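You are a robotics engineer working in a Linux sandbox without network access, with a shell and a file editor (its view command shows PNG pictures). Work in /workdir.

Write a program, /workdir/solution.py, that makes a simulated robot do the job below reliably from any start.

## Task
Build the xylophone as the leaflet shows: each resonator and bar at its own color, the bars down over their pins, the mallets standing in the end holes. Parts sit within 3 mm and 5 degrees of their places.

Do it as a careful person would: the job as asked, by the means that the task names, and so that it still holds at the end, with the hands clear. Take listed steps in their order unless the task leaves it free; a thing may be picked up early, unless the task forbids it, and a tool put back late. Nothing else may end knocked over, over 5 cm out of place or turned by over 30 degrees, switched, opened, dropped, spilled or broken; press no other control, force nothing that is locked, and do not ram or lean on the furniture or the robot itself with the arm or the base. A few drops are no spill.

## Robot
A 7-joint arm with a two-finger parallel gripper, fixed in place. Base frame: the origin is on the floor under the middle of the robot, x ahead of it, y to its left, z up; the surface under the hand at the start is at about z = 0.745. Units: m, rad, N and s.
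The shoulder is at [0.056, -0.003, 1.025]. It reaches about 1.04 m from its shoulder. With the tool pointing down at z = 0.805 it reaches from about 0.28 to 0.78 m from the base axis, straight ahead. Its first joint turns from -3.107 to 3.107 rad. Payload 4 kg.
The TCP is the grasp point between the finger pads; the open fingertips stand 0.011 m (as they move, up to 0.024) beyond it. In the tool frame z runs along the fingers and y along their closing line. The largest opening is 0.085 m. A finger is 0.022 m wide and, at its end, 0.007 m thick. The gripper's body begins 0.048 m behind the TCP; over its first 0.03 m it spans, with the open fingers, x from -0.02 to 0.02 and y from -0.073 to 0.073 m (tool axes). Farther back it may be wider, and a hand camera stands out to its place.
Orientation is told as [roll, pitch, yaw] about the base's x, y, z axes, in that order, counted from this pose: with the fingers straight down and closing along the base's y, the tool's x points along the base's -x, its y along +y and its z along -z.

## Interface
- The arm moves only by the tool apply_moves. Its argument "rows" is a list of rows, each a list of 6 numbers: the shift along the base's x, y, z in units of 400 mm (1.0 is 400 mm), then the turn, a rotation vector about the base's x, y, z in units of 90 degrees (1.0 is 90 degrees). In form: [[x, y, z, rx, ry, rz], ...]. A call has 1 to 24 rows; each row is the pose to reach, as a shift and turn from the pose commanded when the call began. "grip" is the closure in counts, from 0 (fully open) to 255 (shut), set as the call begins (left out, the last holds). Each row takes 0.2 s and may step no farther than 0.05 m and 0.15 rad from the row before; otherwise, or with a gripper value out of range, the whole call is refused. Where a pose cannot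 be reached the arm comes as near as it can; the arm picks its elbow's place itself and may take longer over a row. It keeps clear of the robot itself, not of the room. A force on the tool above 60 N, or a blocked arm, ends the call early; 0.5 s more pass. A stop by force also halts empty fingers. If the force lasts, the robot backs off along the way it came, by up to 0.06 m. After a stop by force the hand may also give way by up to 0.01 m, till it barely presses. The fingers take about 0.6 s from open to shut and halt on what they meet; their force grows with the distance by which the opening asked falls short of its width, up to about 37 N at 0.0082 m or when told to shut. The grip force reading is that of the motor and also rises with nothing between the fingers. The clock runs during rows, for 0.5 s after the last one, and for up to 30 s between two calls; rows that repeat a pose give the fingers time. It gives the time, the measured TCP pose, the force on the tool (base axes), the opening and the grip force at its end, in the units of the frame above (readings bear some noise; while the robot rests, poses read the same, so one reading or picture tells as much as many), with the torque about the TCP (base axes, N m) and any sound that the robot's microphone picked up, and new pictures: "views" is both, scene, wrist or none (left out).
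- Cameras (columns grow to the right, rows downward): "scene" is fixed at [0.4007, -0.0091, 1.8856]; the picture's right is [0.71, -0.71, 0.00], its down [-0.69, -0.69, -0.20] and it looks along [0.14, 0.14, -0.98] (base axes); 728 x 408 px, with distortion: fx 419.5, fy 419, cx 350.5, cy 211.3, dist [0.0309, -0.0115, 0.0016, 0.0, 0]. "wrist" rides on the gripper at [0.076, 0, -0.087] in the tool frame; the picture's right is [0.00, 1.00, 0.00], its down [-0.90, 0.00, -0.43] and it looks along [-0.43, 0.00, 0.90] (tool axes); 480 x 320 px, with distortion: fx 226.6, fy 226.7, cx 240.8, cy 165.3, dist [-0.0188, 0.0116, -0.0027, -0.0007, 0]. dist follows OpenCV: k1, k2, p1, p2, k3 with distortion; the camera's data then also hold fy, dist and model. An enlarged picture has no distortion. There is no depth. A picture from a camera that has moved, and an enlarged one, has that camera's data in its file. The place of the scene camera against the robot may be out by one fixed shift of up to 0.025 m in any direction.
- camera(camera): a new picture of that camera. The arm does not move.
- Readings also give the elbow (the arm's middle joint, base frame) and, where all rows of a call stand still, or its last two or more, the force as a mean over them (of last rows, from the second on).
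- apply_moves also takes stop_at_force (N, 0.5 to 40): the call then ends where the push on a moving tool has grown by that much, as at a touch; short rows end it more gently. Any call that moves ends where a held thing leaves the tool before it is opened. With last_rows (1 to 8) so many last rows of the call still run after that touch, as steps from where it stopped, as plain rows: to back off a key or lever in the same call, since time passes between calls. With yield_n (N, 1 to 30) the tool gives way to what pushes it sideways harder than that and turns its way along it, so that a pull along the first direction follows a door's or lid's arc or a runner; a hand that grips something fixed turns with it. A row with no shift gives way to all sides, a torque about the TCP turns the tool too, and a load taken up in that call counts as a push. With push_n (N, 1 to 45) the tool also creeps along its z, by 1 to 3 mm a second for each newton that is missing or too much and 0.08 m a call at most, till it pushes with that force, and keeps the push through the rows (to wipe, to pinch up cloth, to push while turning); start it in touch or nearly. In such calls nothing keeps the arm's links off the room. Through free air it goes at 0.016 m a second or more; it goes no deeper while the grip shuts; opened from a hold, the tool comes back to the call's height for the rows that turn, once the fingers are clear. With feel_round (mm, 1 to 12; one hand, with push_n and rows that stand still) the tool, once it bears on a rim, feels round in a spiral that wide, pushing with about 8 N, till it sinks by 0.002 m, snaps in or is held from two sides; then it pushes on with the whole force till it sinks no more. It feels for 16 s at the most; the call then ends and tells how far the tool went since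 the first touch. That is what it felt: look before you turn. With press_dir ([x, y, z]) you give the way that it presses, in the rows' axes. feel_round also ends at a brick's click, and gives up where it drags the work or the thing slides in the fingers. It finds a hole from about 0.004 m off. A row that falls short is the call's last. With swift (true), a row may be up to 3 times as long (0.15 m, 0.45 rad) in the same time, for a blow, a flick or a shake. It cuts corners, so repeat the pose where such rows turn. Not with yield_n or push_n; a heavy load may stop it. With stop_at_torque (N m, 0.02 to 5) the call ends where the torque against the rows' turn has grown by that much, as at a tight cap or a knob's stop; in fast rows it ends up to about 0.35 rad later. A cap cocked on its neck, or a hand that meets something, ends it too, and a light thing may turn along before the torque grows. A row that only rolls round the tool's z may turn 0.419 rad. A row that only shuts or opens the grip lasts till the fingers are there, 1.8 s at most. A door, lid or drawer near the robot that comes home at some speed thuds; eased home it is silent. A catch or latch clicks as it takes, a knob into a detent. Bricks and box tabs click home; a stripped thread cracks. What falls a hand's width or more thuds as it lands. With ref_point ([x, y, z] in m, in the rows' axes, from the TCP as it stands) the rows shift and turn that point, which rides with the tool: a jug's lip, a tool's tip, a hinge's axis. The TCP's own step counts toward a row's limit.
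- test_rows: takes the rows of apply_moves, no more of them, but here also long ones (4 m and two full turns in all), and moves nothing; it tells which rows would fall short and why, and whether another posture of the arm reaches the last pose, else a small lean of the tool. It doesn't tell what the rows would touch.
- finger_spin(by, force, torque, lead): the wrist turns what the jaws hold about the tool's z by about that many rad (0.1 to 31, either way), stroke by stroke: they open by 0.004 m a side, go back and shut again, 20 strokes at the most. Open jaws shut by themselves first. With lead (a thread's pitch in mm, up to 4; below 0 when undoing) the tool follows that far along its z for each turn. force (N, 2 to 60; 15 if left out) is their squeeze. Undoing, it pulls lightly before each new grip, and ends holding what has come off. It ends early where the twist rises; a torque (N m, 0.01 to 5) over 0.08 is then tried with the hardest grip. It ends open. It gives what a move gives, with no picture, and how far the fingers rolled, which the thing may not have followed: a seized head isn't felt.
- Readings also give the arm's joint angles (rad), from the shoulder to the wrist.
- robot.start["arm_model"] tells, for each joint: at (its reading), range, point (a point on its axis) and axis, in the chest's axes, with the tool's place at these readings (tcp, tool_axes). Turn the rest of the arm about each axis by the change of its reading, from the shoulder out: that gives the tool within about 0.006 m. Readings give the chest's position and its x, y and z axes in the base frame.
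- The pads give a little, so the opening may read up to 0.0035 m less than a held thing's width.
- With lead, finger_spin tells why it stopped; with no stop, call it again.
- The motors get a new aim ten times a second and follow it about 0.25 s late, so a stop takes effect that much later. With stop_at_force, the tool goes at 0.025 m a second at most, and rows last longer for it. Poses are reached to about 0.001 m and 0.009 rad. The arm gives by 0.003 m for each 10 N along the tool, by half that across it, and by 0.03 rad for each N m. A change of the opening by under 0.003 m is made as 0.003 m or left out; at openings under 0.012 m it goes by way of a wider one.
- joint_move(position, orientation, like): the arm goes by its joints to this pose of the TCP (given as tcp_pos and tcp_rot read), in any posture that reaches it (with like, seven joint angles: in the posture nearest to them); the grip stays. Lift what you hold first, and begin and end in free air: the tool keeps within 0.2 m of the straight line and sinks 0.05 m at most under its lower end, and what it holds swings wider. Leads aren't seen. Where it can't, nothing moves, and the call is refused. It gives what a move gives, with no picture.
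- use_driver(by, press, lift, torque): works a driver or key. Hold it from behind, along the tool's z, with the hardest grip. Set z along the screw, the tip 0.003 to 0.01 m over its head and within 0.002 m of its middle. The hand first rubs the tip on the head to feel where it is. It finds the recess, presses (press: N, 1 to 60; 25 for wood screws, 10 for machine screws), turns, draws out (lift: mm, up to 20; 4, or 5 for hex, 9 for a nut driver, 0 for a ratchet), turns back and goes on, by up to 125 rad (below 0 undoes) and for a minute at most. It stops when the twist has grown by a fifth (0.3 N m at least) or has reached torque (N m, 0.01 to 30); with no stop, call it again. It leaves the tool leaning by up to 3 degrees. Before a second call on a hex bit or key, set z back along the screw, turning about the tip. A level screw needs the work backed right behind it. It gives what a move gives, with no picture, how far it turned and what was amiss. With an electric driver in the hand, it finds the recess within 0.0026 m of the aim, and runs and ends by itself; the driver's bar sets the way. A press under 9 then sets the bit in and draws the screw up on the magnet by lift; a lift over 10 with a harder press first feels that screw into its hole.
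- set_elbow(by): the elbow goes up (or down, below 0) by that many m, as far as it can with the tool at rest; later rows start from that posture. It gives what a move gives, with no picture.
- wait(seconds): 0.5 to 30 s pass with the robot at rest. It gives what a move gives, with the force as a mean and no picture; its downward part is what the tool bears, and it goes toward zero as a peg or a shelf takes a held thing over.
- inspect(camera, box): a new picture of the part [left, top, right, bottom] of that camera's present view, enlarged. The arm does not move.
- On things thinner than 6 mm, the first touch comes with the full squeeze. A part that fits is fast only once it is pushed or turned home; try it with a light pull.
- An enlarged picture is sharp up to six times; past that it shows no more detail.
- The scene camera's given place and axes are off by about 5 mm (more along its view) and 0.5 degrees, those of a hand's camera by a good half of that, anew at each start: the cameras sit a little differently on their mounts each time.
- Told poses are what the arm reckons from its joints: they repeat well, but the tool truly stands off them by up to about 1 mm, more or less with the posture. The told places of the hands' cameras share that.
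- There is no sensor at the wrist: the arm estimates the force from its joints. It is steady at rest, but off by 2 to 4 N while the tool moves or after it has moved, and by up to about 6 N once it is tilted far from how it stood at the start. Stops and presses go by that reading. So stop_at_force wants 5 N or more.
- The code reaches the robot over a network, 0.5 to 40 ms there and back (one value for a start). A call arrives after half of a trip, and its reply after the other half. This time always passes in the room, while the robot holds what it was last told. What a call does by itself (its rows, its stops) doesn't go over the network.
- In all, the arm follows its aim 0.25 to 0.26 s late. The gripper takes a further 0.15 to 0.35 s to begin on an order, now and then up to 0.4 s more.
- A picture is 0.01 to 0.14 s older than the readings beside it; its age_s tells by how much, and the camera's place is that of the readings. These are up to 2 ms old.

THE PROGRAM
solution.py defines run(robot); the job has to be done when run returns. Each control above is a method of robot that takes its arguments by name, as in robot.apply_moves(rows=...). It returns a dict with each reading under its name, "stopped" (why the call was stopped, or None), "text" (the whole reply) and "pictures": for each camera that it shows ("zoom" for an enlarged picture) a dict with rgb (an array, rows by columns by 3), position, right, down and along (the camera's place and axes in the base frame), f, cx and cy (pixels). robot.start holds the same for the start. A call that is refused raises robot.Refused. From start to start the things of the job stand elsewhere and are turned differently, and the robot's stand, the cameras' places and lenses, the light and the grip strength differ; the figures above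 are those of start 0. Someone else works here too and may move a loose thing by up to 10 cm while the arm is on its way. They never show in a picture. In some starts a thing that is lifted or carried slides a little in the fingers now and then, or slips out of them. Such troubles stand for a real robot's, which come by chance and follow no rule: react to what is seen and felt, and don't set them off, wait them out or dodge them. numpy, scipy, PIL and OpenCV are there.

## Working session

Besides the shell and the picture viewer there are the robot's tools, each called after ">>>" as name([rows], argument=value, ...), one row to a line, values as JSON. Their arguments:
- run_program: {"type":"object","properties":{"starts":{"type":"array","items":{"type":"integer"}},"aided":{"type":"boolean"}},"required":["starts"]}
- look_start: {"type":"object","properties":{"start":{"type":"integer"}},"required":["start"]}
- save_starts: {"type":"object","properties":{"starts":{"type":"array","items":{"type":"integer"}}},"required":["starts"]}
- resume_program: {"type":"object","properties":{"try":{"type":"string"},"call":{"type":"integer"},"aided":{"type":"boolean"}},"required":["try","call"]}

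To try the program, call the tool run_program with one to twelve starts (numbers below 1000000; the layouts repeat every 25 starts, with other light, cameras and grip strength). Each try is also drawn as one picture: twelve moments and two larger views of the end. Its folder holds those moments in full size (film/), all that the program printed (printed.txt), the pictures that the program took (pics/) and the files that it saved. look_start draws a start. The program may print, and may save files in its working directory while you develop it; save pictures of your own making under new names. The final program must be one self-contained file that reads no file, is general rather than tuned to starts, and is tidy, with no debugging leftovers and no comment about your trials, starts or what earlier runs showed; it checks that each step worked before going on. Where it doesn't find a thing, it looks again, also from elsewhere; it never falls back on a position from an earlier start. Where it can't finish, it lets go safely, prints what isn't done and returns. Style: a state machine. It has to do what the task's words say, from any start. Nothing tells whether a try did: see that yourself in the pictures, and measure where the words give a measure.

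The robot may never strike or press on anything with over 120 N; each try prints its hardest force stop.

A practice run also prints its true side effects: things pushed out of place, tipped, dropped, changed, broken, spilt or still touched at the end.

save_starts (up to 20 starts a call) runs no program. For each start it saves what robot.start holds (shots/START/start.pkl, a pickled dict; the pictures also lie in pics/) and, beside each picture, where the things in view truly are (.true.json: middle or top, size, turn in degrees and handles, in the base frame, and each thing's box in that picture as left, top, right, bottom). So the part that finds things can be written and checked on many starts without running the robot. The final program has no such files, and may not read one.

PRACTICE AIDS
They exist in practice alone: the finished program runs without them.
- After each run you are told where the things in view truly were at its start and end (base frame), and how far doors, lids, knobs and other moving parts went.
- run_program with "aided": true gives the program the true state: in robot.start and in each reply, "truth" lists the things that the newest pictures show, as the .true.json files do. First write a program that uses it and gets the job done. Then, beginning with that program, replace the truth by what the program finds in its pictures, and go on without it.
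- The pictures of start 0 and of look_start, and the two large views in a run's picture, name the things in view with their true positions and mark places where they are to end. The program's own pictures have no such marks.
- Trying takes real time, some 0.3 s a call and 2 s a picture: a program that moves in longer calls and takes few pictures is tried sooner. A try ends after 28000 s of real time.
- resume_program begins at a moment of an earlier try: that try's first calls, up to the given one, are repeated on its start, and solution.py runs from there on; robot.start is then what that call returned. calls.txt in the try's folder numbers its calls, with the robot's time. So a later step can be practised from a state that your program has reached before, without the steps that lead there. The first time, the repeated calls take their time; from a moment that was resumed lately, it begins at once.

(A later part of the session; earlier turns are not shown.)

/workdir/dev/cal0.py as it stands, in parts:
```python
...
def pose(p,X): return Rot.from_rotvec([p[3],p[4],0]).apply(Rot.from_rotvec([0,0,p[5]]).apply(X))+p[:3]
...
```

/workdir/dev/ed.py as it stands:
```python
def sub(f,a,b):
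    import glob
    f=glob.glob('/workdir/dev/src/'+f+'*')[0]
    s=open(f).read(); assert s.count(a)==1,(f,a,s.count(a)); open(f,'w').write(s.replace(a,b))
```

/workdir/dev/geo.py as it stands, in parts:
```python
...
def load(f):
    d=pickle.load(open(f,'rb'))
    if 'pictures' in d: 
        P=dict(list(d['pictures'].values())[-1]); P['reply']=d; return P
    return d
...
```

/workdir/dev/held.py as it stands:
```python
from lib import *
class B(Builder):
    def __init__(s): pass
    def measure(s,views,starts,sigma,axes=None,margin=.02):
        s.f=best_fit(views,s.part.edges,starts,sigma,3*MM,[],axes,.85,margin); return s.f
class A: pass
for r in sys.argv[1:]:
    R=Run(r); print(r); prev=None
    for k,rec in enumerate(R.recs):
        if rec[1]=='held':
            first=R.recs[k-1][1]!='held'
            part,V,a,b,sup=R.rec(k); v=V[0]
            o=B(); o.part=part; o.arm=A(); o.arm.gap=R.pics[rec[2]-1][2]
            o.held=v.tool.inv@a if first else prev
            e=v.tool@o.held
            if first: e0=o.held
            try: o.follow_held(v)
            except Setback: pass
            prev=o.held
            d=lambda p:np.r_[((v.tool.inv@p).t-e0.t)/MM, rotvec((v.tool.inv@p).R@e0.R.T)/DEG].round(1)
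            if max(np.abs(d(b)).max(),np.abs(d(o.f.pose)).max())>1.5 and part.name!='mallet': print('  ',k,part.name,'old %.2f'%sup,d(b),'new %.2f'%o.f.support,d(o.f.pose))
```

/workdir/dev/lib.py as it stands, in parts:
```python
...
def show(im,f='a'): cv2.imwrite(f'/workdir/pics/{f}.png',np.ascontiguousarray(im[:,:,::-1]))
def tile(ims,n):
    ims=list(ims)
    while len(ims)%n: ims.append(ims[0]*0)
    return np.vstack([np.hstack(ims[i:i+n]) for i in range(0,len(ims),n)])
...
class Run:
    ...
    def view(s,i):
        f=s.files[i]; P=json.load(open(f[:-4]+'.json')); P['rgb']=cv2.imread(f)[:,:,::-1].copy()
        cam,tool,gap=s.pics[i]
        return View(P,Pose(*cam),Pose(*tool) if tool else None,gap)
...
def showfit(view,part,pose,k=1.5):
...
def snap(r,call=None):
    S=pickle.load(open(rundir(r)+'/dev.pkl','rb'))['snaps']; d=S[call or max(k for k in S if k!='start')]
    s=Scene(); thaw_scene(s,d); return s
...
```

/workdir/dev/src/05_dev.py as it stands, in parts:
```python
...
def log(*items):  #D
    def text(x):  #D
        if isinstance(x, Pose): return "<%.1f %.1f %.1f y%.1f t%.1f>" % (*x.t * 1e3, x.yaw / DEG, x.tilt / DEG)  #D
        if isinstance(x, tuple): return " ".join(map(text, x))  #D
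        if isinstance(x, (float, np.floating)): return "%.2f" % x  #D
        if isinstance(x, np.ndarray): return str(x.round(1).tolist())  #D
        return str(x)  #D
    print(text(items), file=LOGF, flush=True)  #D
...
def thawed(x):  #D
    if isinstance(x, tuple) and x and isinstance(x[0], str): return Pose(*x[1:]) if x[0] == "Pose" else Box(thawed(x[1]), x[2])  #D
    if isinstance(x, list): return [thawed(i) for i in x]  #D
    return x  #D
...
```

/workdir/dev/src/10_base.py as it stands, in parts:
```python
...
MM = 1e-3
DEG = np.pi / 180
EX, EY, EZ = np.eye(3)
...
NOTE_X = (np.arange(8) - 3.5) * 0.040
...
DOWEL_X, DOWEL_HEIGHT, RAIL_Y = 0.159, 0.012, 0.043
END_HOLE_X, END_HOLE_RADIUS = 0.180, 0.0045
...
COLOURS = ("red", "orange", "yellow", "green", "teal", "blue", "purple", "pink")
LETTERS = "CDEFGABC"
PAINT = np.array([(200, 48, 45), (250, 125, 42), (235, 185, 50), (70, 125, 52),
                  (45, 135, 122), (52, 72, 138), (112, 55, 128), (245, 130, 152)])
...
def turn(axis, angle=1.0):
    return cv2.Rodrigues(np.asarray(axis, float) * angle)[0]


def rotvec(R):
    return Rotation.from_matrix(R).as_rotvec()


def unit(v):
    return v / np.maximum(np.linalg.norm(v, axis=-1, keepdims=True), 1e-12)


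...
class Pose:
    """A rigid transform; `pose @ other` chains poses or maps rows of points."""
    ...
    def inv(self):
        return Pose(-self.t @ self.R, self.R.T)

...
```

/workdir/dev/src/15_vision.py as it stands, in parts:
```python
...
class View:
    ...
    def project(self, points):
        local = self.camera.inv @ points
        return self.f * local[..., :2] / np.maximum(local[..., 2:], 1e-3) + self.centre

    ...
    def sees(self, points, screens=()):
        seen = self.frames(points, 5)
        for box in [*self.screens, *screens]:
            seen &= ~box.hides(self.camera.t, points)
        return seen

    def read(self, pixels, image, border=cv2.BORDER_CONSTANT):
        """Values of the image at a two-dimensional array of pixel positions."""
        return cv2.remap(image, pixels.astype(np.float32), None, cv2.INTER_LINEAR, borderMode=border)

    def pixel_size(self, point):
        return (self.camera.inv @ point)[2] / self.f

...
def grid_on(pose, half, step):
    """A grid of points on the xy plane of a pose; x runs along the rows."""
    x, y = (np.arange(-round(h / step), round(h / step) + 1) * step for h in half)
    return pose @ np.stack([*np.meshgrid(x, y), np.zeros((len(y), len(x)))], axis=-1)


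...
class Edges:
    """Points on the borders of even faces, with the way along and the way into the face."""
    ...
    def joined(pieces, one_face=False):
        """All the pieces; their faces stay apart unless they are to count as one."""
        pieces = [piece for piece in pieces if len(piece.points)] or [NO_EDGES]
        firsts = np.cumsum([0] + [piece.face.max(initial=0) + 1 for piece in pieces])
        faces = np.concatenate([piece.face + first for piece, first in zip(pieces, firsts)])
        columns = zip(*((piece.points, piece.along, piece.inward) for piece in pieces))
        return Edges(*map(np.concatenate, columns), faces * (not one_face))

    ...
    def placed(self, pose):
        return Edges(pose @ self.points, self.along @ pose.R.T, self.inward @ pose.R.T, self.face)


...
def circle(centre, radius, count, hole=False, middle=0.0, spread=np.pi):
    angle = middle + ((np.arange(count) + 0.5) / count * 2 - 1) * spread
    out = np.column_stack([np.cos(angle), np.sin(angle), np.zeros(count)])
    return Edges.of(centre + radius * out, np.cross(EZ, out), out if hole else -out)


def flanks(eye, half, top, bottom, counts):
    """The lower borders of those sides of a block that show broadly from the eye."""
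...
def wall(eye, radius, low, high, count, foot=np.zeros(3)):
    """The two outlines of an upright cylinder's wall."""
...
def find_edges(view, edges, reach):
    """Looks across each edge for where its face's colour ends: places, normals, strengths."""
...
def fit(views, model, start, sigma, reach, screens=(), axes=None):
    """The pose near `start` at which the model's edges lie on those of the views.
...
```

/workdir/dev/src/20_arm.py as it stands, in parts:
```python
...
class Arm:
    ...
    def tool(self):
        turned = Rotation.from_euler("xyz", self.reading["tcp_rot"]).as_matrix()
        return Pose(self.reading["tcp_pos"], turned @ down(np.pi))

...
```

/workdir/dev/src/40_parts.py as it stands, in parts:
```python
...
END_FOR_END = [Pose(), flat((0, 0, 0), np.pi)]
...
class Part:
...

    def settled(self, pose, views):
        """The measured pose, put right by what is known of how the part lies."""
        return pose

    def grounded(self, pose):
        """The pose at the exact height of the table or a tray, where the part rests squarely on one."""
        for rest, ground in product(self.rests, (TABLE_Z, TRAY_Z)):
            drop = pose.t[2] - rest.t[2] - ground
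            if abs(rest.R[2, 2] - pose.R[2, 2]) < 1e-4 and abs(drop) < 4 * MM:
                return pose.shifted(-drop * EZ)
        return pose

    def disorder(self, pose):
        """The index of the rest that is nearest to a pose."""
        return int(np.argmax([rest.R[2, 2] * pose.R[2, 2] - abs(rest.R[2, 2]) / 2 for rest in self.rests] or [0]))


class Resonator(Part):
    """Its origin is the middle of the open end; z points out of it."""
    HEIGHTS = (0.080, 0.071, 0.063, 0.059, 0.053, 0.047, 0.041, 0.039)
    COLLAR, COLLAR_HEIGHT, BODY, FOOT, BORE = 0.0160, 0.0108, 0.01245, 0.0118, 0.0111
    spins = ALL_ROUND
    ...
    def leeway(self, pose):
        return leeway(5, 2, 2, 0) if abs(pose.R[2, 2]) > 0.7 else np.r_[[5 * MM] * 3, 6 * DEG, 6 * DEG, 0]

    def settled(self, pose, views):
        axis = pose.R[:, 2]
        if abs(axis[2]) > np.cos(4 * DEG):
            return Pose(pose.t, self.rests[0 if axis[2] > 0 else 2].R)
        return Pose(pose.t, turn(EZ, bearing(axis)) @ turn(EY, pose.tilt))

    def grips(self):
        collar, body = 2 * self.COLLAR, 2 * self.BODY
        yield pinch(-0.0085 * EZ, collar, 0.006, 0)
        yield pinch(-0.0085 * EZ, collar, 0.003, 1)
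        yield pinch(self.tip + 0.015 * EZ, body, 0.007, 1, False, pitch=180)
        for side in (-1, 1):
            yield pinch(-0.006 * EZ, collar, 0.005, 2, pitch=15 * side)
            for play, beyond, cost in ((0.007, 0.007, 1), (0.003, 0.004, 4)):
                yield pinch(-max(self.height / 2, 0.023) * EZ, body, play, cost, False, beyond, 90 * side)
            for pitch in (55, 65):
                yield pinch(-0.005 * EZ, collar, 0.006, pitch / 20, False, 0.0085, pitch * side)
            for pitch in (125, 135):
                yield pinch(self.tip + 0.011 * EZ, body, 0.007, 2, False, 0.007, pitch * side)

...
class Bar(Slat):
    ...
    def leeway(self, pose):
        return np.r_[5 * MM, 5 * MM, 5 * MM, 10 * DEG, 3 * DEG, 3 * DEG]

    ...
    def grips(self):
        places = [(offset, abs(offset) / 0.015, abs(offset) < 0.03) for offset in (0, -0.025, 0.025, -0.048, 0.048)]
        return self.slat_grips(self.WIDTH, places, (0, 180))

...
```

View /workdir/pics/a.png

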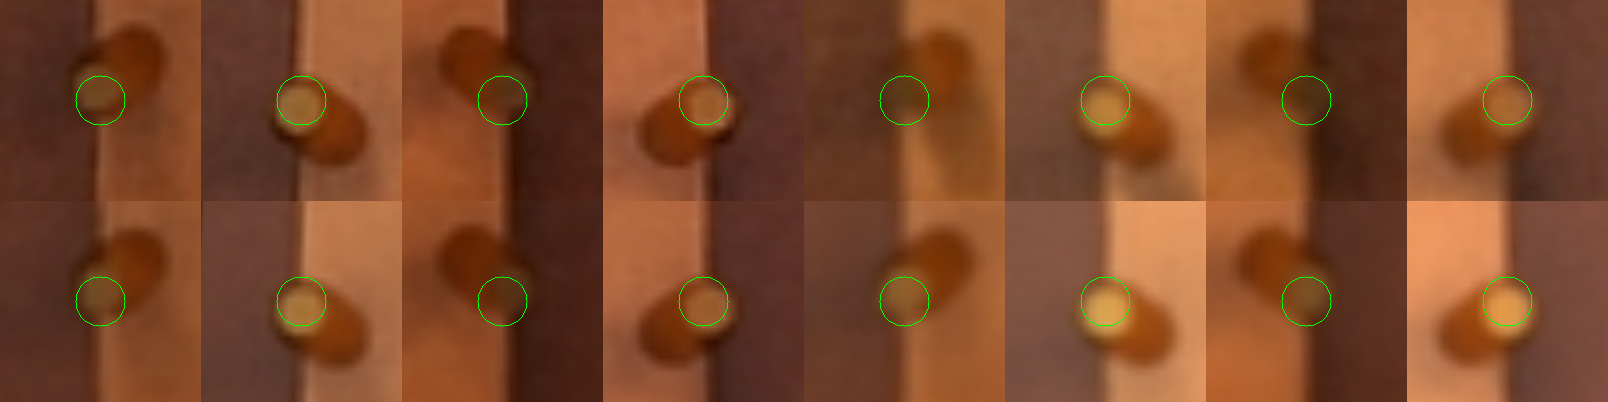

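```bash
cd /workdir/dev && Q=1 python3 - <<'EOF'
from lib import *
def rad(V,E,pose,r0):
    v=V[-1]; E=E.placed(pose); E=E[v.sees(E.points)]
    if len(E.points)<5: return np.nan
    ps=v.pixel_size(pose.t); at,n,st=find_edges(v,E,max(1e-3/ps,2)); o=((at-v.project(E.points))*n).sum(1)*ps*1e3
    return r0-np.median(o[st>.5]) if (st>.5).any() else np.nan
rows=[];pins=[];dow=[];endh=[];sock=[]
for r in ['032_start132','032_start131','032_start120','032_start117','032_start118','028_start101','028_start108','031_start112']:
    R=Run(r)
    for k,rec in enumerate(R.recs):
        if rec[1]=='rest' and 'rail' in rec[0] and rec[3]==2 and rec[6]>.7:
            part,V,a,b,sup=R.rec(k)
            if b.tilt>.03: continue
            b=fit(V,lambda e:part.face,b,leeway(1,1,.3,.5),1.5e-3).pose
            row=[]
            for side in(-1,1):
                E=circle(0*EZ,3.5e-3,24,hole=True)
                f=fit(V,lambda e:E,b@Pose((side*DOWEL_X,0,-part.FELT)),leeway(2,0,0,0),1.5e-3)
                row+=[*(b.inv@f.pose).t[:2]*1e3,rad(V,E,f.pose,3.5)]
            rows.append(row)
            row=[]
            for x in NOTE_X:
                f=fit(V,lambda e:wall(e,part.PIN,3e-3,.017,10),b@Pose(x*EX),leeway(1,0,0,0),1.5e-3); row.append((b.inv@f.pose).t[0]*1e3 if f.support>.5 else np.nan)
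            pins.append(row)
    S=pickle.load(open(R.dir+'/dev.pkl','rb'))['snaps']; k0=min(k for k in S if k!='start'); s=snap(r,k0); mount=thawed(S[k0]['mount'])
    V=[R.view(i) for i in range(2,7)]
    for v in V: v.camera=v.tool@mount
    for sx,sy in product((-1,1),(-1,1)):
        f=fit(V,lambda e:wall(e,2e-3,1e-3,.010,10),s.frame@Pose((sx*DOWEL_X,sy*.0425,0)),leeway(1,0,0,0),1.5e-3); dow.append((s.frame.inv@f.pose).t[:2]*1e3*(sx,sy))
    for sx in(-1,1):
        E=circle(0*EZ,4.5e-3,24,hole=True); f=fit(V,lambda e:E,s.frame@Pose((sx*END_HOLE_X,0,0)),leeway(1,1,0,0),1.5e-3); endh.append([*(s.frame.inv@f.pose).t*1e3*(sx,1,1),rad(V[:3],E,f.pose,4.5)])
    row=[]
    for x in NOTE_X:
        E=circle(0*EZ,13.2e-3,32,hole=True); f=fit(V,lambda e:E,s.frame@Pose((x,0,0)),leeway(1,0,0,0),1.5e-3); row.append([*(s.frame.inv@f.pose).t[:2]*1e3,rad(V[:3],E,f.pose,13.2)])
    sock.append(row)
print('rail holes',np.nanmedian(rows,axis=0)); print('pins',np.nanmedian(pins,axis=0)); print('dowels',np.nanmedian(dow,axis=0),np.std(dow,axis=0)); print('end holes',np.nanmedian(endh,axis=0)); print(np.nanmedian(sock,axis=0).T)
EOF
```

```text
Traceback (most recent call last):
  File "<stdin>", line 27, in <module>
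TypeError: unsupported operand type(s) for @: 'NoneType' and 'Pose'
```

```bash
cd /workdir/dev && cat > dims.py <<'EOF'
from lib import *
def rad(V,E,pose,r0):
    v=V[-1]; E=E.placed(pose); E=E[v.sees(E.points)]
    if len(E.points)<5: return np.nan
    ps=v.pixel_size(pose.t); at,n,st=find_edges(v,E,max(1e-3/ps,2)); o=((at-v.project(E.points))*n).sum(1)*ps*1e3
    return r0-np.median(o[st>.5]) if (st>.5).any() else np.nan
rows=[];pins=[];dow=[];endh=[];sock=[]
for r in ['032_start132','032_start131','032_start120','032_start117','032_start118','028_start101','028_start108','031_start112']:
    R=Run(r)
    for k,rec in enumerate(R.recs):
        if rec[1]=='rest' and 'rail' in rec[0] and rec[3]==2 and rec[6]>.7:
            part,V,a,b,sup=R.rec(k)
            if b.tilt>.03: continue
            b=fit(V,lambda e:part.face,b,leeway(1,1,.3,.5),1.5e-3).pose
            row=[]
            for side in(-1,1):
                E=circle(0*EZ,3.5e-3,24,hole=True)
                f=fit(V,lambda e:E,b@Pose((side*DOWEL_X,0,-part.FELT)),leeway(2,0,0,0),1.5e-3)
                row+=[*(b.inv@f.pose).t[:2]*1e3,rad(V,E,f.pose,3.5)]
            rows.append(row)
            row=[]
            for x in NOTE_X:
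                f=fit(V,lambda e:wall(e,part.PIN,3e-3,.017,10),b@Pose(x*EX),leeway(1,0,0,0),1.5e-3); row.append((b.inv@f.pose).t[0]*1e3 if f.support>.5 else np.nan)
            pins.append(row)
    S=pickle.load(open(R.dir+'/dev.pkl','rb'))['snaps']; k0=min(k for k in S if k!='start' and S[k]['frame']); s=snap(r,k0); mount=thawed(S[k0]['mount'])
    V=[R.view(i) for i in range(2,7)]
    for v in V: v.camera=v.tool@mount
    for sx,sy in product((-1,1),(-1,1)):
        f=fit(V,lambda e:wall(e,2e-3,1e-3,.010,10),s.frame@Pose((sx*DOWEL_X,sy*.0425,0)),leeway(1,0,0,0),1.5e-3); dow.append((s.frame.inv@f.pose).t[:2]*1e3*(sx,sy))
    for sx in(-1,1):
        E=circle(0*EZ,4.5e-3,24,hole=True); f=fit(V,lambda e:E,s.frame@Pose((sx*END_HOLE_X,0,0)),leeway(1,1,0,0),1.5e-3); endh.append([*(s.frame.inv@f.pose).t*1e3*(sx,1,1),rad(V[:3],E,f.pose,4.5)])
    row=[]
    for x in NOTE_X:
        E=circle(0*EZ,13.2e-3,32,hole=True); f=fit(V,lambda e:E,s.frame@Pose((x,0,0)),leeway(1,0,0,0),1.5e-3); row.append([*(s.frame.inv@f.pose).t[:2]*1e3,rad(V[:3],E,f.pose,13.2)])
    sock.append(row)
print('rail holes',np.nanmedian(rows,axis=0)); print('pins',np.nanmedian(pins,axis=0)); print('dowels',np.nanmedian(dow,axis=0),np.std(dow,axis=0)); print('end holes',np.nanmedian(endh,axis=0)); print(np.nanmedian(sock,axis=0).T)
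EOF
Q=1 python3 dims.py
```

```text
Traceback (most recent call last):
  File "/workdir/dev/dims.py", line 27, in <module>
    for v in V: v.camera=v.tool@mount
                         ~~~~~~^~~~~~
TypeError: unsupported operand type(s) for @: 'NoneType' and 'Pose'
```

```bash
cd /workdir/dev && sed -i 's/V=\[R.view(i) for i in range(2,7)\]/V=[R.view(i) for i in range(2,7) if R.pics[i][1]]/' dims.py && Q=1 python3 dims.py
```

```text
rail holes [-158.91   -0.07    3.34  158.95    0.03    3.45]
pins [-140.18 -100.09  -59.99  -20.06   19.9    59.95  100.13  140.07]
dowels [158.89  42.69] [0.29 0.3 ]
end holes [179.95   0.09  -0.03   4.47]
[[-139.86  -99.91  -59.93  -19.98   19.91   59.87   99.82  139.83]
 [   0.06    0.15    0.13    0.13    0.13    0.15    0.18    0.16]
 [  13.01   13.12   13.14   13.13   13.13   13.11   13.09   12.99]]
```

```bash
cd /workdir/dev && python3 - <<'EOF'
from ed import sub
sub('10','DOWEL_X, DOWEL_HEIGHT, RAIL_Y = 0.159, 0.012, 0.043','DOWEL_X, DOWEL_HEIGHT, RAIL_Y = 0.159, 0.012, 0.0425')
sub('10','SOCKET_RADIUS = 0.0132\n','')
sub('40','WIDTH, THICKNESS, HOLE = 0.026, 0.013, 0.003','WIDTH, THICKNESS, HOLE = 0.026, 0.013, 0.0035')
sub('15','''def flanks(eye, half, top, bottom, counts):
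    """The lower borders of those sides of a block that show broadly from the eye."""''','''def flanks(eye, half, bottom, counts):
    """The lower borders of those sides of a block that show from the eye."""''')
sub('15','''        if unit(eye - middle) @ out * (top - bottom) > 2.5 * MM:''','''        if (eye - middle) @ out > 0:''')
sub('40','''        return Edges.joined([self.face, flanks(eye, self.half, self.half[2], -self.half[2], (14, 5))])''','''        """Where a side shows only as a sliver, its lower border stands for both."""
        side = -(unit(eye - self.face.points) * self.face.inward).sum(axis=1) * self.THICKNESS
        return Edges.joined([self.face[(side < 0) | (side > 2.5 * MM)], flanks(eye, self.half, -self.half[2], (14, 7))])''')
sub('40','flanks(eye, self.HALF, -self.FELT, -self.HEIGHT, (20, 3))','flanks(eye, self.HALF, -self.HEIGHT, (20, 3))')
EOF
sed -i "s/if max(np.abs(d(b)).max(),np.abs(d(o.f.pose)).max())>1.5 and part.name!='mallet': print('  ',k,part.name,'old %.2f'%sup,d(b),/if np.abs(d(o.f.pose)).max()>1.2 and part.name!='mallet': print('  ',k,part.name,'old %.2f'%sup,/" held.py
Q=1 python3 held.py 032_start132 032_start131 032_start113 032_start117 032_start118 032_start120 031_start112 028_start101 028_start108
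```

```text
032_start132
   29 teal resonator old 0.93 new 0.91 [ 0.1  0.1 -0.1 -0.4 -1.9 -0. ]
   30 teal resonator old 0.94 new 0.92 [ 0.2  0.1 -0.2 -0.3 -2.  -0. ]
   60 pin rail old 0.92 new 0.91 [ 0.9  0.   4.3 -0.1  3.8  0.1]
   61 pin rail old 0.90 new 0.93 [ 1.1  0.   4.7 -0.1  4.1  0.1]
   67 red bar old 0.88 new 0.99 [-0.   0.1  2.1  0.  -0.1 -0.2]
   68 red bar old 0.89 new 1.00 [-0.   0.2  2.2  0.  -0.1 -0.2]
032_start131
   56 pin rail old 0.88 new 0.85 [ 0.2  0.1 -1.5  0.2 -0.8  0.1]
   63 pin rail old 0.90 new 0.89 [-0.2  0.4 -1.7  0.   0.3 -0.1]
   111 blue bar old 0.81 new 0.93 [-0.7  0.1  2.   0.4 -0.2  0.1]
032_start113
   11 orange resonator old 0.70 new 0.69 [-0.6  0.2  0.1 -0.  -1.3 -0. ]
   12 orange resonator old 0.81 new 0.80 [-0.8  0.1  0.3 -0.2 -1.4 -0. ]
032_start117
   52 pin rail old 0.88 new 0.88 [ 0.5  0.1 -0.1  1.6  0.   0.2]
   58 pin rail old 0.90 new 0.91 [ 1.4  0.2  4.3 -0.1  1.2 -0.1]
   59 pin rail old 0.94 new 0.96 [ 1.1  0.3  2.8 -0.5  0.8 -0. ]
   72 orange bar old 0.86 new 0.62 [ 6.   0.1  5.6  0.1 -1.1  0.2]
   73 orange bar old 0.82 new 0.95 [12.   0.2  4.3  0.  -3.2  0.1]
   96 teal bar old 0.86 new 0.89 [-0.3  0.2  2.5  0.1  0.2  0.1]
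   97 teal bar old 0.87 new 1.00 [-0.4  0.2  3.   0.4  0.1  0.2]
032_start118
032_start120
   45 pink resonator old 0.94 new 0.79 [ 0.6  0.3 -0.9  0.1  2.5 -0.1]
   49 pink resonator old 0.97 new 0.97 [-0.4  0.2  0.4 -0.   2.1 -0.1]
   59 pin rail old 0.87 new 0.88 [-0.7  0.3  1.7 -0.1  1.  -0.2]
   68 pin rail old 0.74 new 0.75 [ 0.2  1.4 -0.6  1.1  0.7 -0.6]
   69 pin rail old 0.81 new 0.74 [ 0.3  1.8 -1.3  1.7  0.6 -0.8]
   75 red bar old 0.82 new 0.96 [ 0.1  0.1  3.  -0.  -0.  -0. ]
   76 red bar old 0.85 new 0.97 [ 0.1  0.1  3.  -0.   0.  -0. ]
   110 blue bar old 0.84 new 0.99 [-0.4 -0.1  3.2  0.2  0.4 -0.3]
   111 blue bar old 0.86 new 0.99 [-0.5  0.1  3.6  0.1  0.5 -0.3]
   124 pink bar old 0.77 new 0.95 [0.1 0.1 3.7 0.  0.5 0.2]
   125 pink bar old 0.83 new 0.94 [0.2 0.1 3.9 0.1 0.3 0.1]
031_start112
   56 pin rail old 0.89 new 0.92 [ 0.   0.1 -1.4  0.1 -0.   0.1]
028_start101
028_start108
   95 blue bar old 0.83 new 0.99 [-0.4  0.1 -0.4  1.5 -0.4 -1.6]
   172 pink bar old 0.59 new 0.85 [-0.  -0.   8.8 -0.1 -0.1 -0. ]
   173 pink bar old 0.53 new 0.88 [-2.8 -0.1  9.4 -0.   3.2 -0.1]
   174 pink bar old 0.73 new 0.80 [-3.1 -0.1  8.8  0.1  2.9  0. ]
   175 pink bar old 0.76 new 0.91 [-0.7 -0.1  8.   0.1  2.1 -0.1]
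```

```bash
cd /workdir/dev && Q=1 python3 - <<'EOF'
from lib import *
for r in ['032_start132','032_start131','032_start120','032_start117','032_start118','028_start101','028_start108','031_start112']:
    R=Run(r); L=open(R.dir+'/log.txt').read().split('\n')
    low=[l for i,l in enumerate(L) if 'lowered' in l and 'rail' in [m for m in L[:i] if m[:1].isdigit()][-1]]
    print(r,[l[10:62] for l in low])
    for k,rec in enumerate(R.recs):
        if rec[1]=='held' and R.recs[k-1][1]!='held' and 'rail' in rec[0]:
            part,V,a,b,sup=R.rec(k); v=V[0]
            pads=v.tool@Pose(.024*EZ); out=[]
            for p in (-4,-2,0,2,4):
                st=pads@Pose(R=turn(EY,p*DEG))@pads.inv@a
                f=fit(V,part.edges,st,np.r_[.5*MM,1*MM,2.5*MM,2*DEG,3*DEG,1.5*DEG],3e-3,axes=v.tool.R)
                dz=(v.tool.inv@(f.pose@(a.inv@pads.t))-v.tool.inv@pads.t)*1e3
                out.append('%.2f p%.1f x%.1f z%.1f'%(f.support,(v.tool.R.T@rotvec(f.pose.R@a.R.T))[1]/DEG,dz[0],dz[2]))
            print('  ',k,' | '.join(out))
EOF
```

```text
032_start132 ['[0.4, 0.3, 0.0] [0.0, 1.2, 0.3] [-2.4, -2.1, 2.6] 16', '[-0.4, 0.9, 0.4] [-2.4, -1.0, 0.9] [-0.2, -0.8, 2.2]']
   53 0.85 p-3.0 x0.5 z-1.6 | 0.89 p-1.5 x0.2 z-1.4 | 0.91 p0.1 x-0.1 z-1.1 | 0.93 p1.4 x-0.3 z-0.3 | 0.84 p2.9 x-0.5 z0.7
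   60 0.53 p-2.4 x0.0 z-1.2 | 0.52 p-1.8 x0.2 z0.4 | 0.52 p2.1 x-0.2 z-1.6 | 0.90 p3.4 x-0.1 z-1.2 | 0.92 p3.9 x0.2 z-0.9
032_start131 ['[-0.3, -0.0, 2.2] [2.3, -2.1, -1.6] [0.7, -1.4, 4.7]', '[0.1, -0.6, 1.4] [1.4, 0.8, 0.8] [-1.0, -1.1, 3.3] 1']
   55 0.84 p-3.0 x0.4 z-2.3 | 0.85 p-1.6 x0.1 z-1.4 | 0.82 p-0.2 x-0.2 z-0.8 | 0.86 p1.4 x-0.4 z-0.3 | 0.79 p3.0 x-0.5 z0.4
   62 0.41 p-2.6 x0.4 z-1.9 | 0.50 p-1.3 x0.1 z-1.6 | 0.89 p0.7 x0.0 z-1.9 | 0.89 p1.7 x0.2 z-1.1 | 0.40 p3.6 x0.1 z-0.7
032_start120 ['[-0.0, 0.2, -0.0] [-2.1, 7.1, -0.2] [-2.3, -0.3, 2.3', '[0.1, 0.1, -0.9] [0.3, 3.1, -1.1] [-0.2, -0.7, 2.1] ']
   59 0.76 p-3.0 x0.6 z-1.4 | 0.84 p-1.4 x0.2 z-1.5 | 0.84 p0.1 x-0.1 z-1.2 | 0.80 p1.5 x-0.3 z-0.3 | 0.84 p2.9 x-0.5 z0.5
   68 0.71 p-1.7 x1.2 z-3.2 | 0.71 p-0.4 x0.8 z-2.2 | 0.85 p1.0 x0.5 z-1.6 | 0.73 p2.5 x0.1 z-1.5 | 0.61 p3.8 x-0.2 z-0.2
032_start117 ['[0.4, 0.7, 0.7] [0.3, -1.1, -0.4] [-1.0, 1.4, 2.9] 1', '[0.5, 0.9, 0.3] [1.1, -1.2, -0.5] [-1.9, -0.1, -0.7]']
   51 0.74 p-2.5 x0.4 z-1.4 | 0.91 p-1.2 x0.2 z-0.7 | 0.93 p-0.2 x0.3 z0.1 | 0.62 p1.2 x-0.1 z0.5 | 0.50 p2.5 x-0.1 z1.1
   58 0.79 p-1.8 x-0.4 z-1.1 | 0.84 p-1.1 x-0.1 z0.4 | 0.83 p-0.4 x0.2 z1.3 | 0.87 p0.1 x0.5 z1.8 | 0.82 p3.5 x0.1 z1.0
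032_start118 ['[-0.2, 0.0, 1.3] [2.0, 1.9, 1.5] [-2.6, 1.5, 3.7] 16', '[0.4, 0.3, 0.8] [3.1, 3.4, 0.7] [-0.6, -0.6, 4.3] 16']
   57 0.41 p-2.5 x0.5 z-1.8 | 0.48 p-1.1 x0.2 z-1.4 | 0.88 p0.7 x0.0 z-1.4 | 0.94 p1.7 x0.3 z-0.5 | 0.50 p2.9 x-0.1 z0.6
   64 0.57 p-2.4 x0.4 z-2.1 | 0.81 p-0.6 x0.2 z-1.6 | 0.77 p0.4 x0.4 z-0.9 | 0.55 p1.6 x0.1 z-0.3 | 0.42 p3.0 x-0.3 z0.5
028_start101 ['[0.5, 0.6, 0.5] [-3.6, 0.1, -1.2] [-0.7, 0.2, 4.5] 1', '[0.2, 0.1, 0.7] [1.3, 1.6, -1.0] [-1.8, 0.0, 5.2] 15']
   51 0.84 p-3.0 x0.5 z-1.1 | 0.87 p-1.6 x0.2 z-0.6 | 0.89 p-0.1 x-0.0 z-0.2 | 0.85 p1.3 x-0.3 z0.6 | 0.85 p2.7 x-0.5 z1.5
   57 0.52 p-2.7 x0.3 z-1.2 | 0.88 p-1.4 x-0.2 z-0.4 | 0.90 p0.1 x0.1 z-0.3 | 0.92 p1.1 x0.4 z0.3 | 0.30 p2.5 x-0.2 z1.3
028_start108 ['[0.3, 1.0, 0.4] [0.8, 1.2, 1.4] [-0.4, 1.0, 3.1] 16.', '[-0.4, -0.2, -0.1] [-3.9, 1.3, -0.3] [-1.1, -0.4, 4.']
   53 0.63 p-3.8 x-0.2 z-0.4 | 0.88 p-1.6 x-0.3 z-0.6 | 0.82 p-0.1 x-0.1 z-0.3 | 0.86 p1.4 x0.2 z-0.1 | 0.63 p3.4 x0.1 z-0.3
   59 0.30 p-1.5 x-0.2 z-1.7 | 0.89 p-0.2 x-0.3 z-0.9 | 0.90 p0.3 x-0.1 z-0.5 | 0.93 p0.7 x0.2 z-0.0 | 0.94 p1.6 x0.5 z0.4
031_start112 ['[-0.1, -0.0, -0.2] [4.2, 5.8, -0.9] [-0.7, 1.6, 4.0]', '[-0.3, 0.7, 0.8] [4.7, 1.1, 0.6] [0.2, -0.7, 3.1] 16']
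   55 0.79 p-2.9 x0.6 z-1.6 | 0.90 p-1.4 x0.3 z-1.4 | 0.91 p0.1 x-0.0 z-1.2 | 0.84 p1.4 x-0.3 z-0.4 | 0.84 p2.9 x-0.5 z0.7
   61 0.77 p-3.2 x0.4 z-1.3 | 0.87 p-1.6 x0.1 z-1.2 | 0.89 p-0.2 x-0.2 z-0.8 | 0.88 p1.1 x-0.4 z0.1 | 0.83 p2.6 x-0.6 z1.1
```

```bash
cd /workdir/dev && Q=1 python3 - <<'EOF'
from lib import *
ims=[]
for r,k in [('032_start118',64),('032_start131',55),('032_start132',60),('028_start108',59)]:
    R=Run(r); part,V,a,b,sup=R.rec(k); v=V[0]
    im=showfit(v,part,b,k=2.4)
    c=int((v.project(b@(0.06*EX))[0]+.5)*2.4); im=np.pad(im,((0,0),(200,200),(0,0))); ims.append(im[:,c+200-150:c+200+150])
show(tile(ims,4))
EOF
```

```text
(no output)
```

View /workdir/pics/a.png

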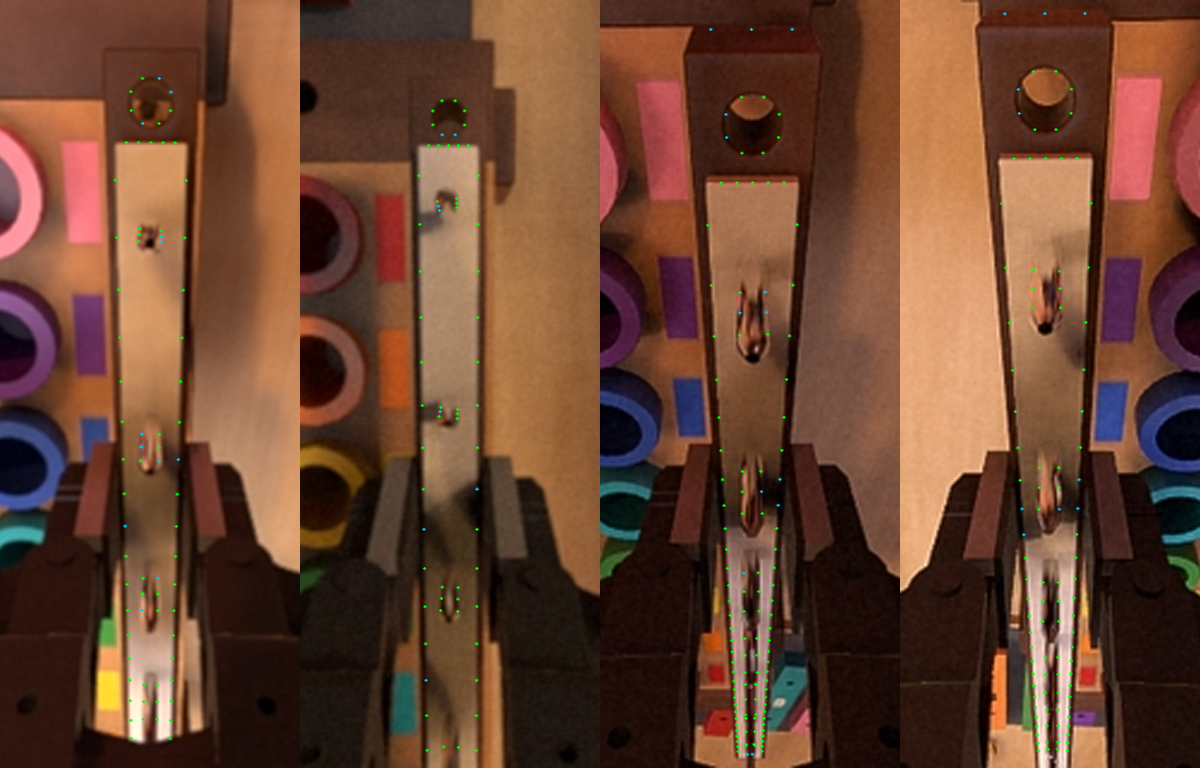

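```bash
cd /workdir/dev && Q=1 python3 - <<'EOF'
from lib import *
D=pickle.load(open('letters.pkl','rb'))
G={}
for n in range(7):
    P=[p for p,ps,*_ in D[n] if ps<.45e-3] or [p for p,*_ in D[n]]
    inks=[]
    for p in P:
        ink=np.abs(p[...,0]-np.median(p[...,0])); inks.append(ink/np.percentile(ink,95))
    m=np.median(inks,axis=0); cy,cx=np.array(m.shape)//2
    g=cv2.resize(m[cy-36:cy+36,cx-20:cx+20],(10,18),interpolation=cv2.INTER_AREA); G[n]=g
for i in range(18): print('  '.join(''.join('#' if v>.5 else '.' for v in G[n][i]) for n in range(7)))
print({n:len(D[n]) for n in D})
EOF
```

```text
...####...  ..........  ..........  ..........  ..........  ..######..  ..##......
..######..  .#######..  ..######..  ..#######.  ..######..  ..######..  .########.
.########.  .########.  ..######..  ..#######.  .########.  ..######..  .########.
.########.  .###..###.  ..######..  ..#######.  .########.  ..######..  .########.
.###..###.  .###..###.  ..###.....  ..###.....  .###..###.  .#######..  .###..###.
.###..###.  .###..###.  ..###.....  ..###.....  .###..###.  .#######..  .###..###.
.###..###.  .###..###.  ..###.....  ..###.....  .###..###.  .########.  .###..###.
.###......  .###..###.  ..####....  ..#######.  .###......  .########.  .########.
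.###......  .###..###.  ..######..  ..#######.  .###.####.  .########.  .#######..
.###......  .###..###.  ..######..  ..#######.  .###.####.  .###.####.  .########.
.###..###.  .###..###.  ..#####...  ..######..  .###.####.  .###.####.  .####.###.
.###..###.  .###..###.  ..###.....  ..###.....  .###..###.  .###.####.  .###..####
.###..###.  .###..###.  ..###.....  ..###.....  .###..###.  .########.  .###..####
.###..###.  .###..###.  ..###.....  ..###.....  .###..###.  .########.  .###..####
.########.  .###..###.  ..###.....  ..###.....  .###..###.  #########.  .###..###.
.########.  .########.  ..######..  ..###.....  .########.  #########.  .########.
..#######.  .#######..  ..#######.  ..###.....  .########.  ####..####  .########.
...####...  .######...  ..######..  ..###.....  ..#####.#.  ####..####  .#######..
{0: 45, 2: 46, 3: 46, 4: 44, 5: 50, 6: 45, 7: 40, 1: 42}
```

```bash
cd /workdir/dev && cat > glyph.py <<'EOF'
from lib import *
D=pickle.load(open('letters.pkl','rb'))
def ink_of(p):
    ink=np.abs(p[...,0]-np.median(p[...,0])); return ink/np.percentile(ink,95)
G={}
for n in range(7):
    P=[ink_of(p) for p,ps,*_ in D[n] if ps<.45e-3] or [ink_of(p) for p,*_ in D[n]]
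    m=np.median(P,axis=0)
    for it in range(2):
        al=[]
        for p in P:
            s=cv2.matchTemplate(np.pad(p,6).astype(np.float32),m.astype(np.float32),cv2.TM_CCOEFF_NORMED); r,c=np.unravel_index(s.argmax(),s.shape); al.append(np.pad(p,6)[r:r+113,c:c+73])
        m=np.median(al,axis=0)
    ys,xs=np.nonzero(m>.5); cy,cx=(ys.min()+ys.max())/2,(xs.min()+xs.max())/2
    M=np.float32([[1,0,19.5-cx],[0,1,35.5-cy]]); g=cv2.warpAffine(m.astype(np.float32),M,(40,72))
    g=cv2.resize(g,(10,18),interpolation=cv2.INTER_AREA); G[n]=np.clip(np.round((g-.05)/.9*2),0,2).astype(int)
rows=[' '.join(''.join('.+#'[v] for v in G[n][i]) for n in range(7)) for i in range(18)]
print('\n'.join(rows))
G[7]=G[0]
for n in range(8):
    g=cv2.GaussianBlur(cv2.resize(np.pad(G[n],2).astype(np.float32),None,fx=4,fy=4,interpolation=cv2.INTER_LINEAR),(0,0),1); out=[]
    for p,ps,*_ in D[n]:
        ink=p[...,0].astype(np.float32)
        a,b=(np.abs(cv2.matchTemplate(ink,t,cv2.TM_CCOEFF_NORMED)).max() for t in (g,g[::-1,::-1].copy()))
        out.append((a-b,a,ps*1e3))
    out=np.array(out); o=out[np.argsort(out[:,0])]
    print(n,'median',np.median(out,axis=0).round(3),'worst',o[:3].round(3).tolist())
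EOF
Q=1 python3 glyph.py
```

```text
..+####+.. .++++++... ..++++++.. ....+##### ....###### .+######.. +######+..
.+######+. .#######+. .+######+. ....+##### ...+###### .+######.. +#######+.
.########. .########. .+######+. ....+##### ...####+## .+######.. +########.
.###++###+ .###++###. .+###+++.. ....+###++ ...###+.+# .+######+. +###++###.
.###++###+ .###..###. .+###..... +...+##+.. ...###+.+# .+######+. +###.+###.
+###++###+ .###..###. .+###..... ++..+###.. ...+##++.. .+##+###+. +###.+###.
+###+.###+ .###..###. .+###..... ++..+###+# ++.+##+.++ .###+###+. +###+####.
+###+.+++. .###..###. .+####++.. ++..+##### ++.+##++## .###+###+. +#######+.
+###+..... .###..###. .+######.. +...+##### ++++##++## .###++###. +#######+.
+###+..... .###..###. .+######.. +...+##### ++++##+.## .###++###. +###+####.
+###+.###+ .###..###. .+###+.... +...+###.. ++++##+.+# .###++###. +###.+###+
+###++###+ .###..###. .+###..... +...+###.. ++++##+.+# +###++###. +###.+###+
+###++###+ .###..###. .+###..... +...+###.. ++++##+.+# +########. +###.+###+
+###++###+ .###..###. .+###..... +...+###.. ++++###+## +########+ +###.+###+
.########+ .###++###. .+###+++.. +...+###.. ++++###### +########+ +###+####.
.+#######. .#######+. .+######+. ....+###.. ++..#####+ +###..###+ +########.
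.+######+. .#######.. .+######+. ....+###.. ++...+#++. ####..###+ +#######+.
..++##++.. .++++++... ..+++++++. ....+##+.. ++........ +##+..+##+ +#####++..
0 median [0.12 0.97 0.58] worst [[0.11, 0.963, 0.541], [0.11, 0.959, 0.565], [0.111, 0.963, 0.636]]
1 median [0.03 0.98 0.55] worst [[0.022, 0.989, 0.619], [0.023, 0.936, 0.599], [0.023, 0.984, 0.546]]
2 median [0.33 0.97 0.56] worst [[0.301, 0.985, 0.654], [0.312, 0.982, 0.653], [0.313, 0.968, 0.582]]
3 median [0.14 0.84 0.56] worst [[0.105, 0.841, 0.549], [0.111, 0.812, 0.557], [0.112, 0.854, 0.567]]
4 median [0.04 0.74 0.53] worst [[-0.029, 0.688, 0.551], [-0.025, 0.681, 0.551], [0.002, 0.708, 0.436]]
5 median [0.2  0.97 0.5 ] worst [[0.162, 0.967, 0.534], [0.165, 0.965, 0.528], [0.177, 0.988, 0.617]]
6 median [0.05 0.97 0.48] worst [[0.035, 0.962, 0.497], [0.035, 0.962, 0.497], [0.042, 0.928, 0.5]]
7 median [0.12 0.93 0.47] worst [[0.1, 0.724, 0.499], [0.101, 0.727, 0.479], [0.107, 0.897, 0.487]]
```

```bash
cd /workdir/dev && python3 - <<'EOF'
s=open('glyph.py').read()
s=s.replace("ink=np.abs(p[...,0]-np.median(p[...,0])); return ink/np.percentile(ink,95)","""L=np.log(p[...,0]+10); bg=cv2.medianBlur(np.uint8(np.clip(L*50,0,255)),61)/50.; ink=L-bg
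    ink=ink*np.sign(ink[20:93,20:53].mean()); ink[:,:14]=0; ink[:,-14:]=0; return np.clip(ink/np.percentile(ink,92),0,1)""")
s=s.replace("ink=p[...,0].astype(np.float32)","ink=p[...,0].astype(np.float32)")
open('glyph.py','w').write(s)
EOF
Q=1 python3 glyph.py
```

```text
..+####+.. .++++++... ..++++++.. .+######+. ..+###+... ..######.. +######+..
.+######+. .#######+. .+######.. .+######+. .+######.. .+######+. +#######+.
.########. .#######+. .+######.. .+######+. .#######+. .+######+. +########.
+###+####+ .###..###. .+###+++.. .+###++++. +###++###. .+######+. +###+####.
+###++###+ .###..###. .+##+..... .+###..... +###..###. .+######+. +###.+###+
+###.+###+ .###..###. .+##+..... .+###+.... +###..###. .+######+. +###.+###.
+###.+###+ .###..###. .+##+..... .+######+. +###...... .+##++##+. +#++.+++#.
+###....+. .##+..+##. .+###+++.. .+######+. +##+..+++. .++++++++. ++++++++..
+#++...... .##+..+##. .+######.. .+######+. +#++.+###. .+++..+++. ++++++++..
+#++...... .##+..+##. .+######.. .+######+. +#++.+###. .+++..+++. ++++.++++.
+###..++#+ .##+..+##. .+##+..... .+###+.... +##+.+###. .+++..+++. ++++..++++
+###.+###+ .###..###. .+##+..... .+###..... +###..###. .#++..++#. +#++..++#+
+###++###+ .###..###. .+##+..... .+###..... +###.+###. +########+ +###..###+
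+###++###+ .###..###. .+##+..... .+###..... +###.+###. +########+ +###.+###+
+########+ .###++###. .+###++... .+###..... +###+####. +########+ +###+####.
.########. .#######+. .+######+. .+###..... .########. +###++###+ +########.
.+######+. .######+.. .+######+. .+###..... .+#######. +###..#### +#######+.
..+###++.. .++++++... ..++++++.. .+###..... ..+###+++. +###..###+ +######+..
0 median [0.1  0.96 0.58] worst [[0.088, 0.959, 0.541], [0.09, 0.953, 0.551], [0.091, 0.965, 0.649]]
1 median [0.03 0.98 0.55] worst [[0.026, 0.984, 0.619], [0.026, 0.974, 0.546], [0.028, 0.978, 0.543]]
2 median [0.36 0.97 0.56] worst [[0.336, 0.99, 0.654], [0.339, 0.944, 0.504], [0.339, 0.945, 0.504]]
3 median [0.33 0.96 0.56] worst [[0.274, 0.965, 0.567], [0.283, 0.958, 0.549], [0.292, 0.929, 0.557]]
4 median [0.07 0.95 0.53] worst [[0.043, 0.925, 0.551], [0.045, 0.918, 0.551], [0.049, 0.923, 0.436]]
5 median [0.2  0.91 0.5 ] worst [[0.168, 0.924, 0.534], [0.17, 0.925, 0.528], [0.178, 0.927, 0.617]]
6 median [0.06 0.91 0.48] worst [[0.042, 0.914, 0.497], [0.042, 0.914, 0.497], [0.049, 0.922, 0.503]]
7 median [0.11 0.92 0.47] worst [[0.096, 0.814, 0.38], [0.096, 0.721, 0.499], [0.096, 0.84, 0.483]]
```

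```bash
cd /workdir/dev && python3 - <<'EOF'
from ed import sub
sub('10','''LETTERS = "CDEFGABC"
''','''# The letters C to B, a character to a millimetre.
LETTERS = """
..+####+.. .++++++... ..++++++.. .+######+. ..+###+... ..######.. +######+..
.+######+. .#######+. .+######+. .+######+. .+######.. .+######+. +#######+.
.########. .########. .+######+. .+######+. .########. .+######+. +########.
+###++###+ .###++###. .+###+++.. .+###++++. +###++###. .+######+. +###++###.
+###..###+ .###..###. .+###..... .+###..... +###..###. .+######+. +###.+###+
+###..###+ .###..###. .+###..... .+###..... +###..###. .+##++##+. +###.+###.
+###..###+ .###..###. .+###..... .+######+. +###...... .###++###. +###+####.
+###..+++. .###..###. .+####++.. .+######+. +###..+++. .###++###. +#######+.
+###...... .###..###. .+######.. .+######+. +###.+###. .###++###. +#######+.
+###...... .###..###. .+######.. .+###+++.. +###.+###. .###++###. +###+####.
+###..###+ .###..###. .+###+.... .+###..... +###..###. .###++###. +###..###+
+###..###+ .###..###. .+###..... .+###..... +###..###. +###++###+ +###..###+
+###..###+ .###..###. .+###..... .+###..... +###..###. +########+ +###..###+
+###++###+ .###..###. .+###..... .+###..... +###.+###. +########+ +###.+###+
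.########+ .###++###. .+###+++.. .+###..... +###+####. +########+ +###+####.
.########. .#######+. .+######+. .+###..... .########. +###..###+ +########.
.+######+. .#######.. .+######+. .+###..... .+#######. +###..###+ +#######+.
..++##++.. .++++++... ..+++++++. .+###..... ..+###+++. +###..###+ +#####++..
"""
''')
s=open('src/40_parts.py').read()
a=s.index("    def settled(self, pose, views):\n        pose = super().settled(pose, views)"); b=s.index("    def grips(self):\n        places = [(offset")
s=s[:a]+'''    def settled(self, pose, views):
        pose = super().settled(pose, views)
        upright, reversed_ = self.letter_matches(views, pose)
        return pose if upright >= reversed_ else pose @ END_FOR_END[1]

    def letter_matches(self, views, pose):
        """How well the letter matches with its top toward x, and the other way round, from 0 to 1."""
        glyph = np.float32([[".+#".index(mark) for mark in row.split()[self.note % 7]]
                            for row in LETTERS.strip().splitlines()])
        glyph = cv2.GaussianBlur(cv2.resize(np.pad(glyph, 2), None, fx=4, fy=4), (0, 0), 1)
        field = grid_on(pose @ Pose(-self.tip), (0.014, 0.009), 0.25 * MM)
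        matches, weights = [], []
        for view in views:
            if view.sees(field[::16, ::16]).all():
                patch = view.read(view.project(field), view.lab)[..., 0].T
                matches.append([np.abs(cv2.matchTemplate(np.ascontiguousarray(patch[::way, ::way]), glyph,
                                                         cv2.TM_CCOEFF_NORMED)).max() for way in (-1, 1)])
                weights.append(view.pixel_size(pose.t) ** -2)
        return np.average(matches, axis=0, weights=weights) if matches else np.ones(2)

'''+s[b:]
open('src/40_parts.py','w').write(s)
EOF
Q=1 python3 - <<'EOF'
from lib import *
res={}
for r in ['032_start132','032_start131','032_start120','032_start117','032_start118','028_start101','028_start108','031_start112']:
    R=Run(r)
    for k,rec in enumerate(R.recs):
        if 'bar' in rec[0] and rec[6]>.6:
            part,V,a,b,sup=R.rec(k)
            m=part.letter_matches(V,b); tag=rec[1]+str(rec[3])+('s' if b.t[2]>.84 and rec[1]=='rest' else '')
            res.setdefault((tag,part.note),[]).append((abs(m[0]-m[1]),max(m),m[0]>=m[1],r[-3:],k))
for key in sorted(res):
    x=res[key]; w=min(x); print(key,len(x),'margin med %.3f min %.3f'%(np.median([e[0] for e in x]),w[0]),w[3:],'min match %.2f'%min(e[1] for e in x),'flipped',[e[3:] for e in x if not e[2]][:3] if key[0] in('held1','rest1s') else '')
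EOF
```

```text
('held1', 0) 16 margin med 0.111 min 0.104 ('112', 67) min match 0.94 flipped []
('held1', 1) 16 margin med 0.028 min 0.023 ('131', 76) min match 0.94 flipped [('117', 72), ('117', 73)]
('held1', 2) 16 margin med 0.338 min 0.317 ('108', 78) min match 0.89 flipped []
('held1', 3) 16 margin med 0.367 min 0.356 ('118', 93) min match 0.94 flipped []
('held1', 4) 16 margin med 0.053 min 0.039 ('131', 100) min match 0.91 flipped []
('held1', 5) 17 margin med 0.174 min 0.114 ('108', 95) min match 0.79 flipped []
('held1', 6) 14 margin med 0.058 min 0.042 ('131', 120) min match 0.93 flipped []
('held1', 7) 38 margin med 0.110 min 0.101 ('131', 127) min match 0.74 flipped []
('rest1', 0) 16 margin med 0.115 min 0.104 ('112', 66) min match 0.95 flipped 
('rest1', 1) 15 margin med 0.028 min 0.019 ('117', 69) min match 0.39 flipped 
('rest1', 2) 16 margin med 0.327 min 0.301 ('131', 80) min match 0.95 flipped 
('rest1', 3) 16 margin med 0.316 min 0.280 ('118', 91) min match 0.94 flipped 
('rest1', 4) 19 margin med 0.067 min 0.055 ('118', 96) min match 0.92 flipped 
('rest1', 5) 24 margin med 0.186 min 0.152 ('108', 94) min match 0.92 flipped 
('rest1', 6) 22 margin med 0.063 min 0.056 ('131', 115) min match 0.94 flipped 
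('rest1', 7) 16 margin med 0.121 min 0.116 ('108', 108) min match 0.93 flipped 
('rest1s', 0) 13 margin med 0.118 min 0.113 ('131', 72) min match 0.95 flipped []
('rest1s', 1) 13 margin med 0.030 min 0.029 ('118', 80) min match 0.96 flipped [('117', 74), ('117', 75)]
('rest1s', 2) 15 margin med 0.326 min 0.318 ('131', 85) min match 0.94 flipped []
('rest1s', 3) 14 margin med 0.341 min 0.328 ('131', 92) min match 0.95 flipped []
('rest1s', 4) 14 margin med 0.067 min 0.055 ('112', 131) min match 0.92 flipped []
('rest1s', 5) 13 margin med 0.183 min 0.178 ('131', 112) min match 0.94 flipped []
('rest1s', 6) 11 margin med 0.065 min 0.063 ('118', 115) min match 0.95 flipped []
('rest1s', 7) 46 margin med 0.122 min 0.118 ('117', 120) min match 0.94 flipped []
('rest2', 0) 8 margin med 0.115 min 0.110 ('118', 69) min match 0.95 flipped 
('rest2', 1) 7 margin med 0.030 min 0.025 ('118', 76) min match 0.97 flipped 
('rest2', 2) 8 margin med 0.327 min 0.307 ('131', 81) min match 0.95 flipped 
('rest2', 3) 8 margin med 0.313 min 0.290 ('118', 90) min match 0.94 flipped 
('rest2', 4) 10 margin med 0.065 min 0.060 ('118', 97) min match 0.93 flipped 
('rest2', 5) 14 margin med 0.188 min 0.166 ('108', 93) min match 0.94 flipped 
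('rest2', 6) 7 margin med 0.062 min 0.057 ('131', 117) min match 0.95 flipped 
('rest2', 7) 8 margin med 0.122 min 0.119 ('101', 103) min match 0.93 flipped 
('rest2s', 7) 11 margin med 0.122 min 0.121 ('108', 164) min match 0.94 flipped 
```

```bash
cd /workdir/runs && for d in 02[0-9]* 03*; do if [ -f $d/log.txt ]; then awk -v d=$d '/^[0-9]+ #/{st=$0} /left the|held thing/{print d, "|", st, "|", substr($0,1,110)}' $d/log.txt; fi; done; ls -d 0[01]* | tr '\n' ' '; cat 032_start113/log.txt | sed -n '/#12[0-9] PICK/,$p' | head -50 | cut -c1-150
```

```text
032_start113 | 276 #136 MOUNT blue resonator |   stop stopped in row 4: the held thing left the tool; the commanded pose is now the measured one [-0.6, -1.8,
032_start117 | 521 #286 PICK teal bar |   stop stopped in row 6: the held thing left the tool; the commanded pose is now the measured one [0.2, 0.0, -
003_start15 004_start5 005_start5 006_start5 007_start5 008_start15 009_start0 009_start12 010_start1 010_start12 010_start13 010_start16 010_start17 010_start18 010_start2 010_start20 010_start21 010_start3 010_start6 010_start7 011_start5 012_start5 013_start5 014_start5 015_start5 016_start5 017_start5 018_start5 019_start5 
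```

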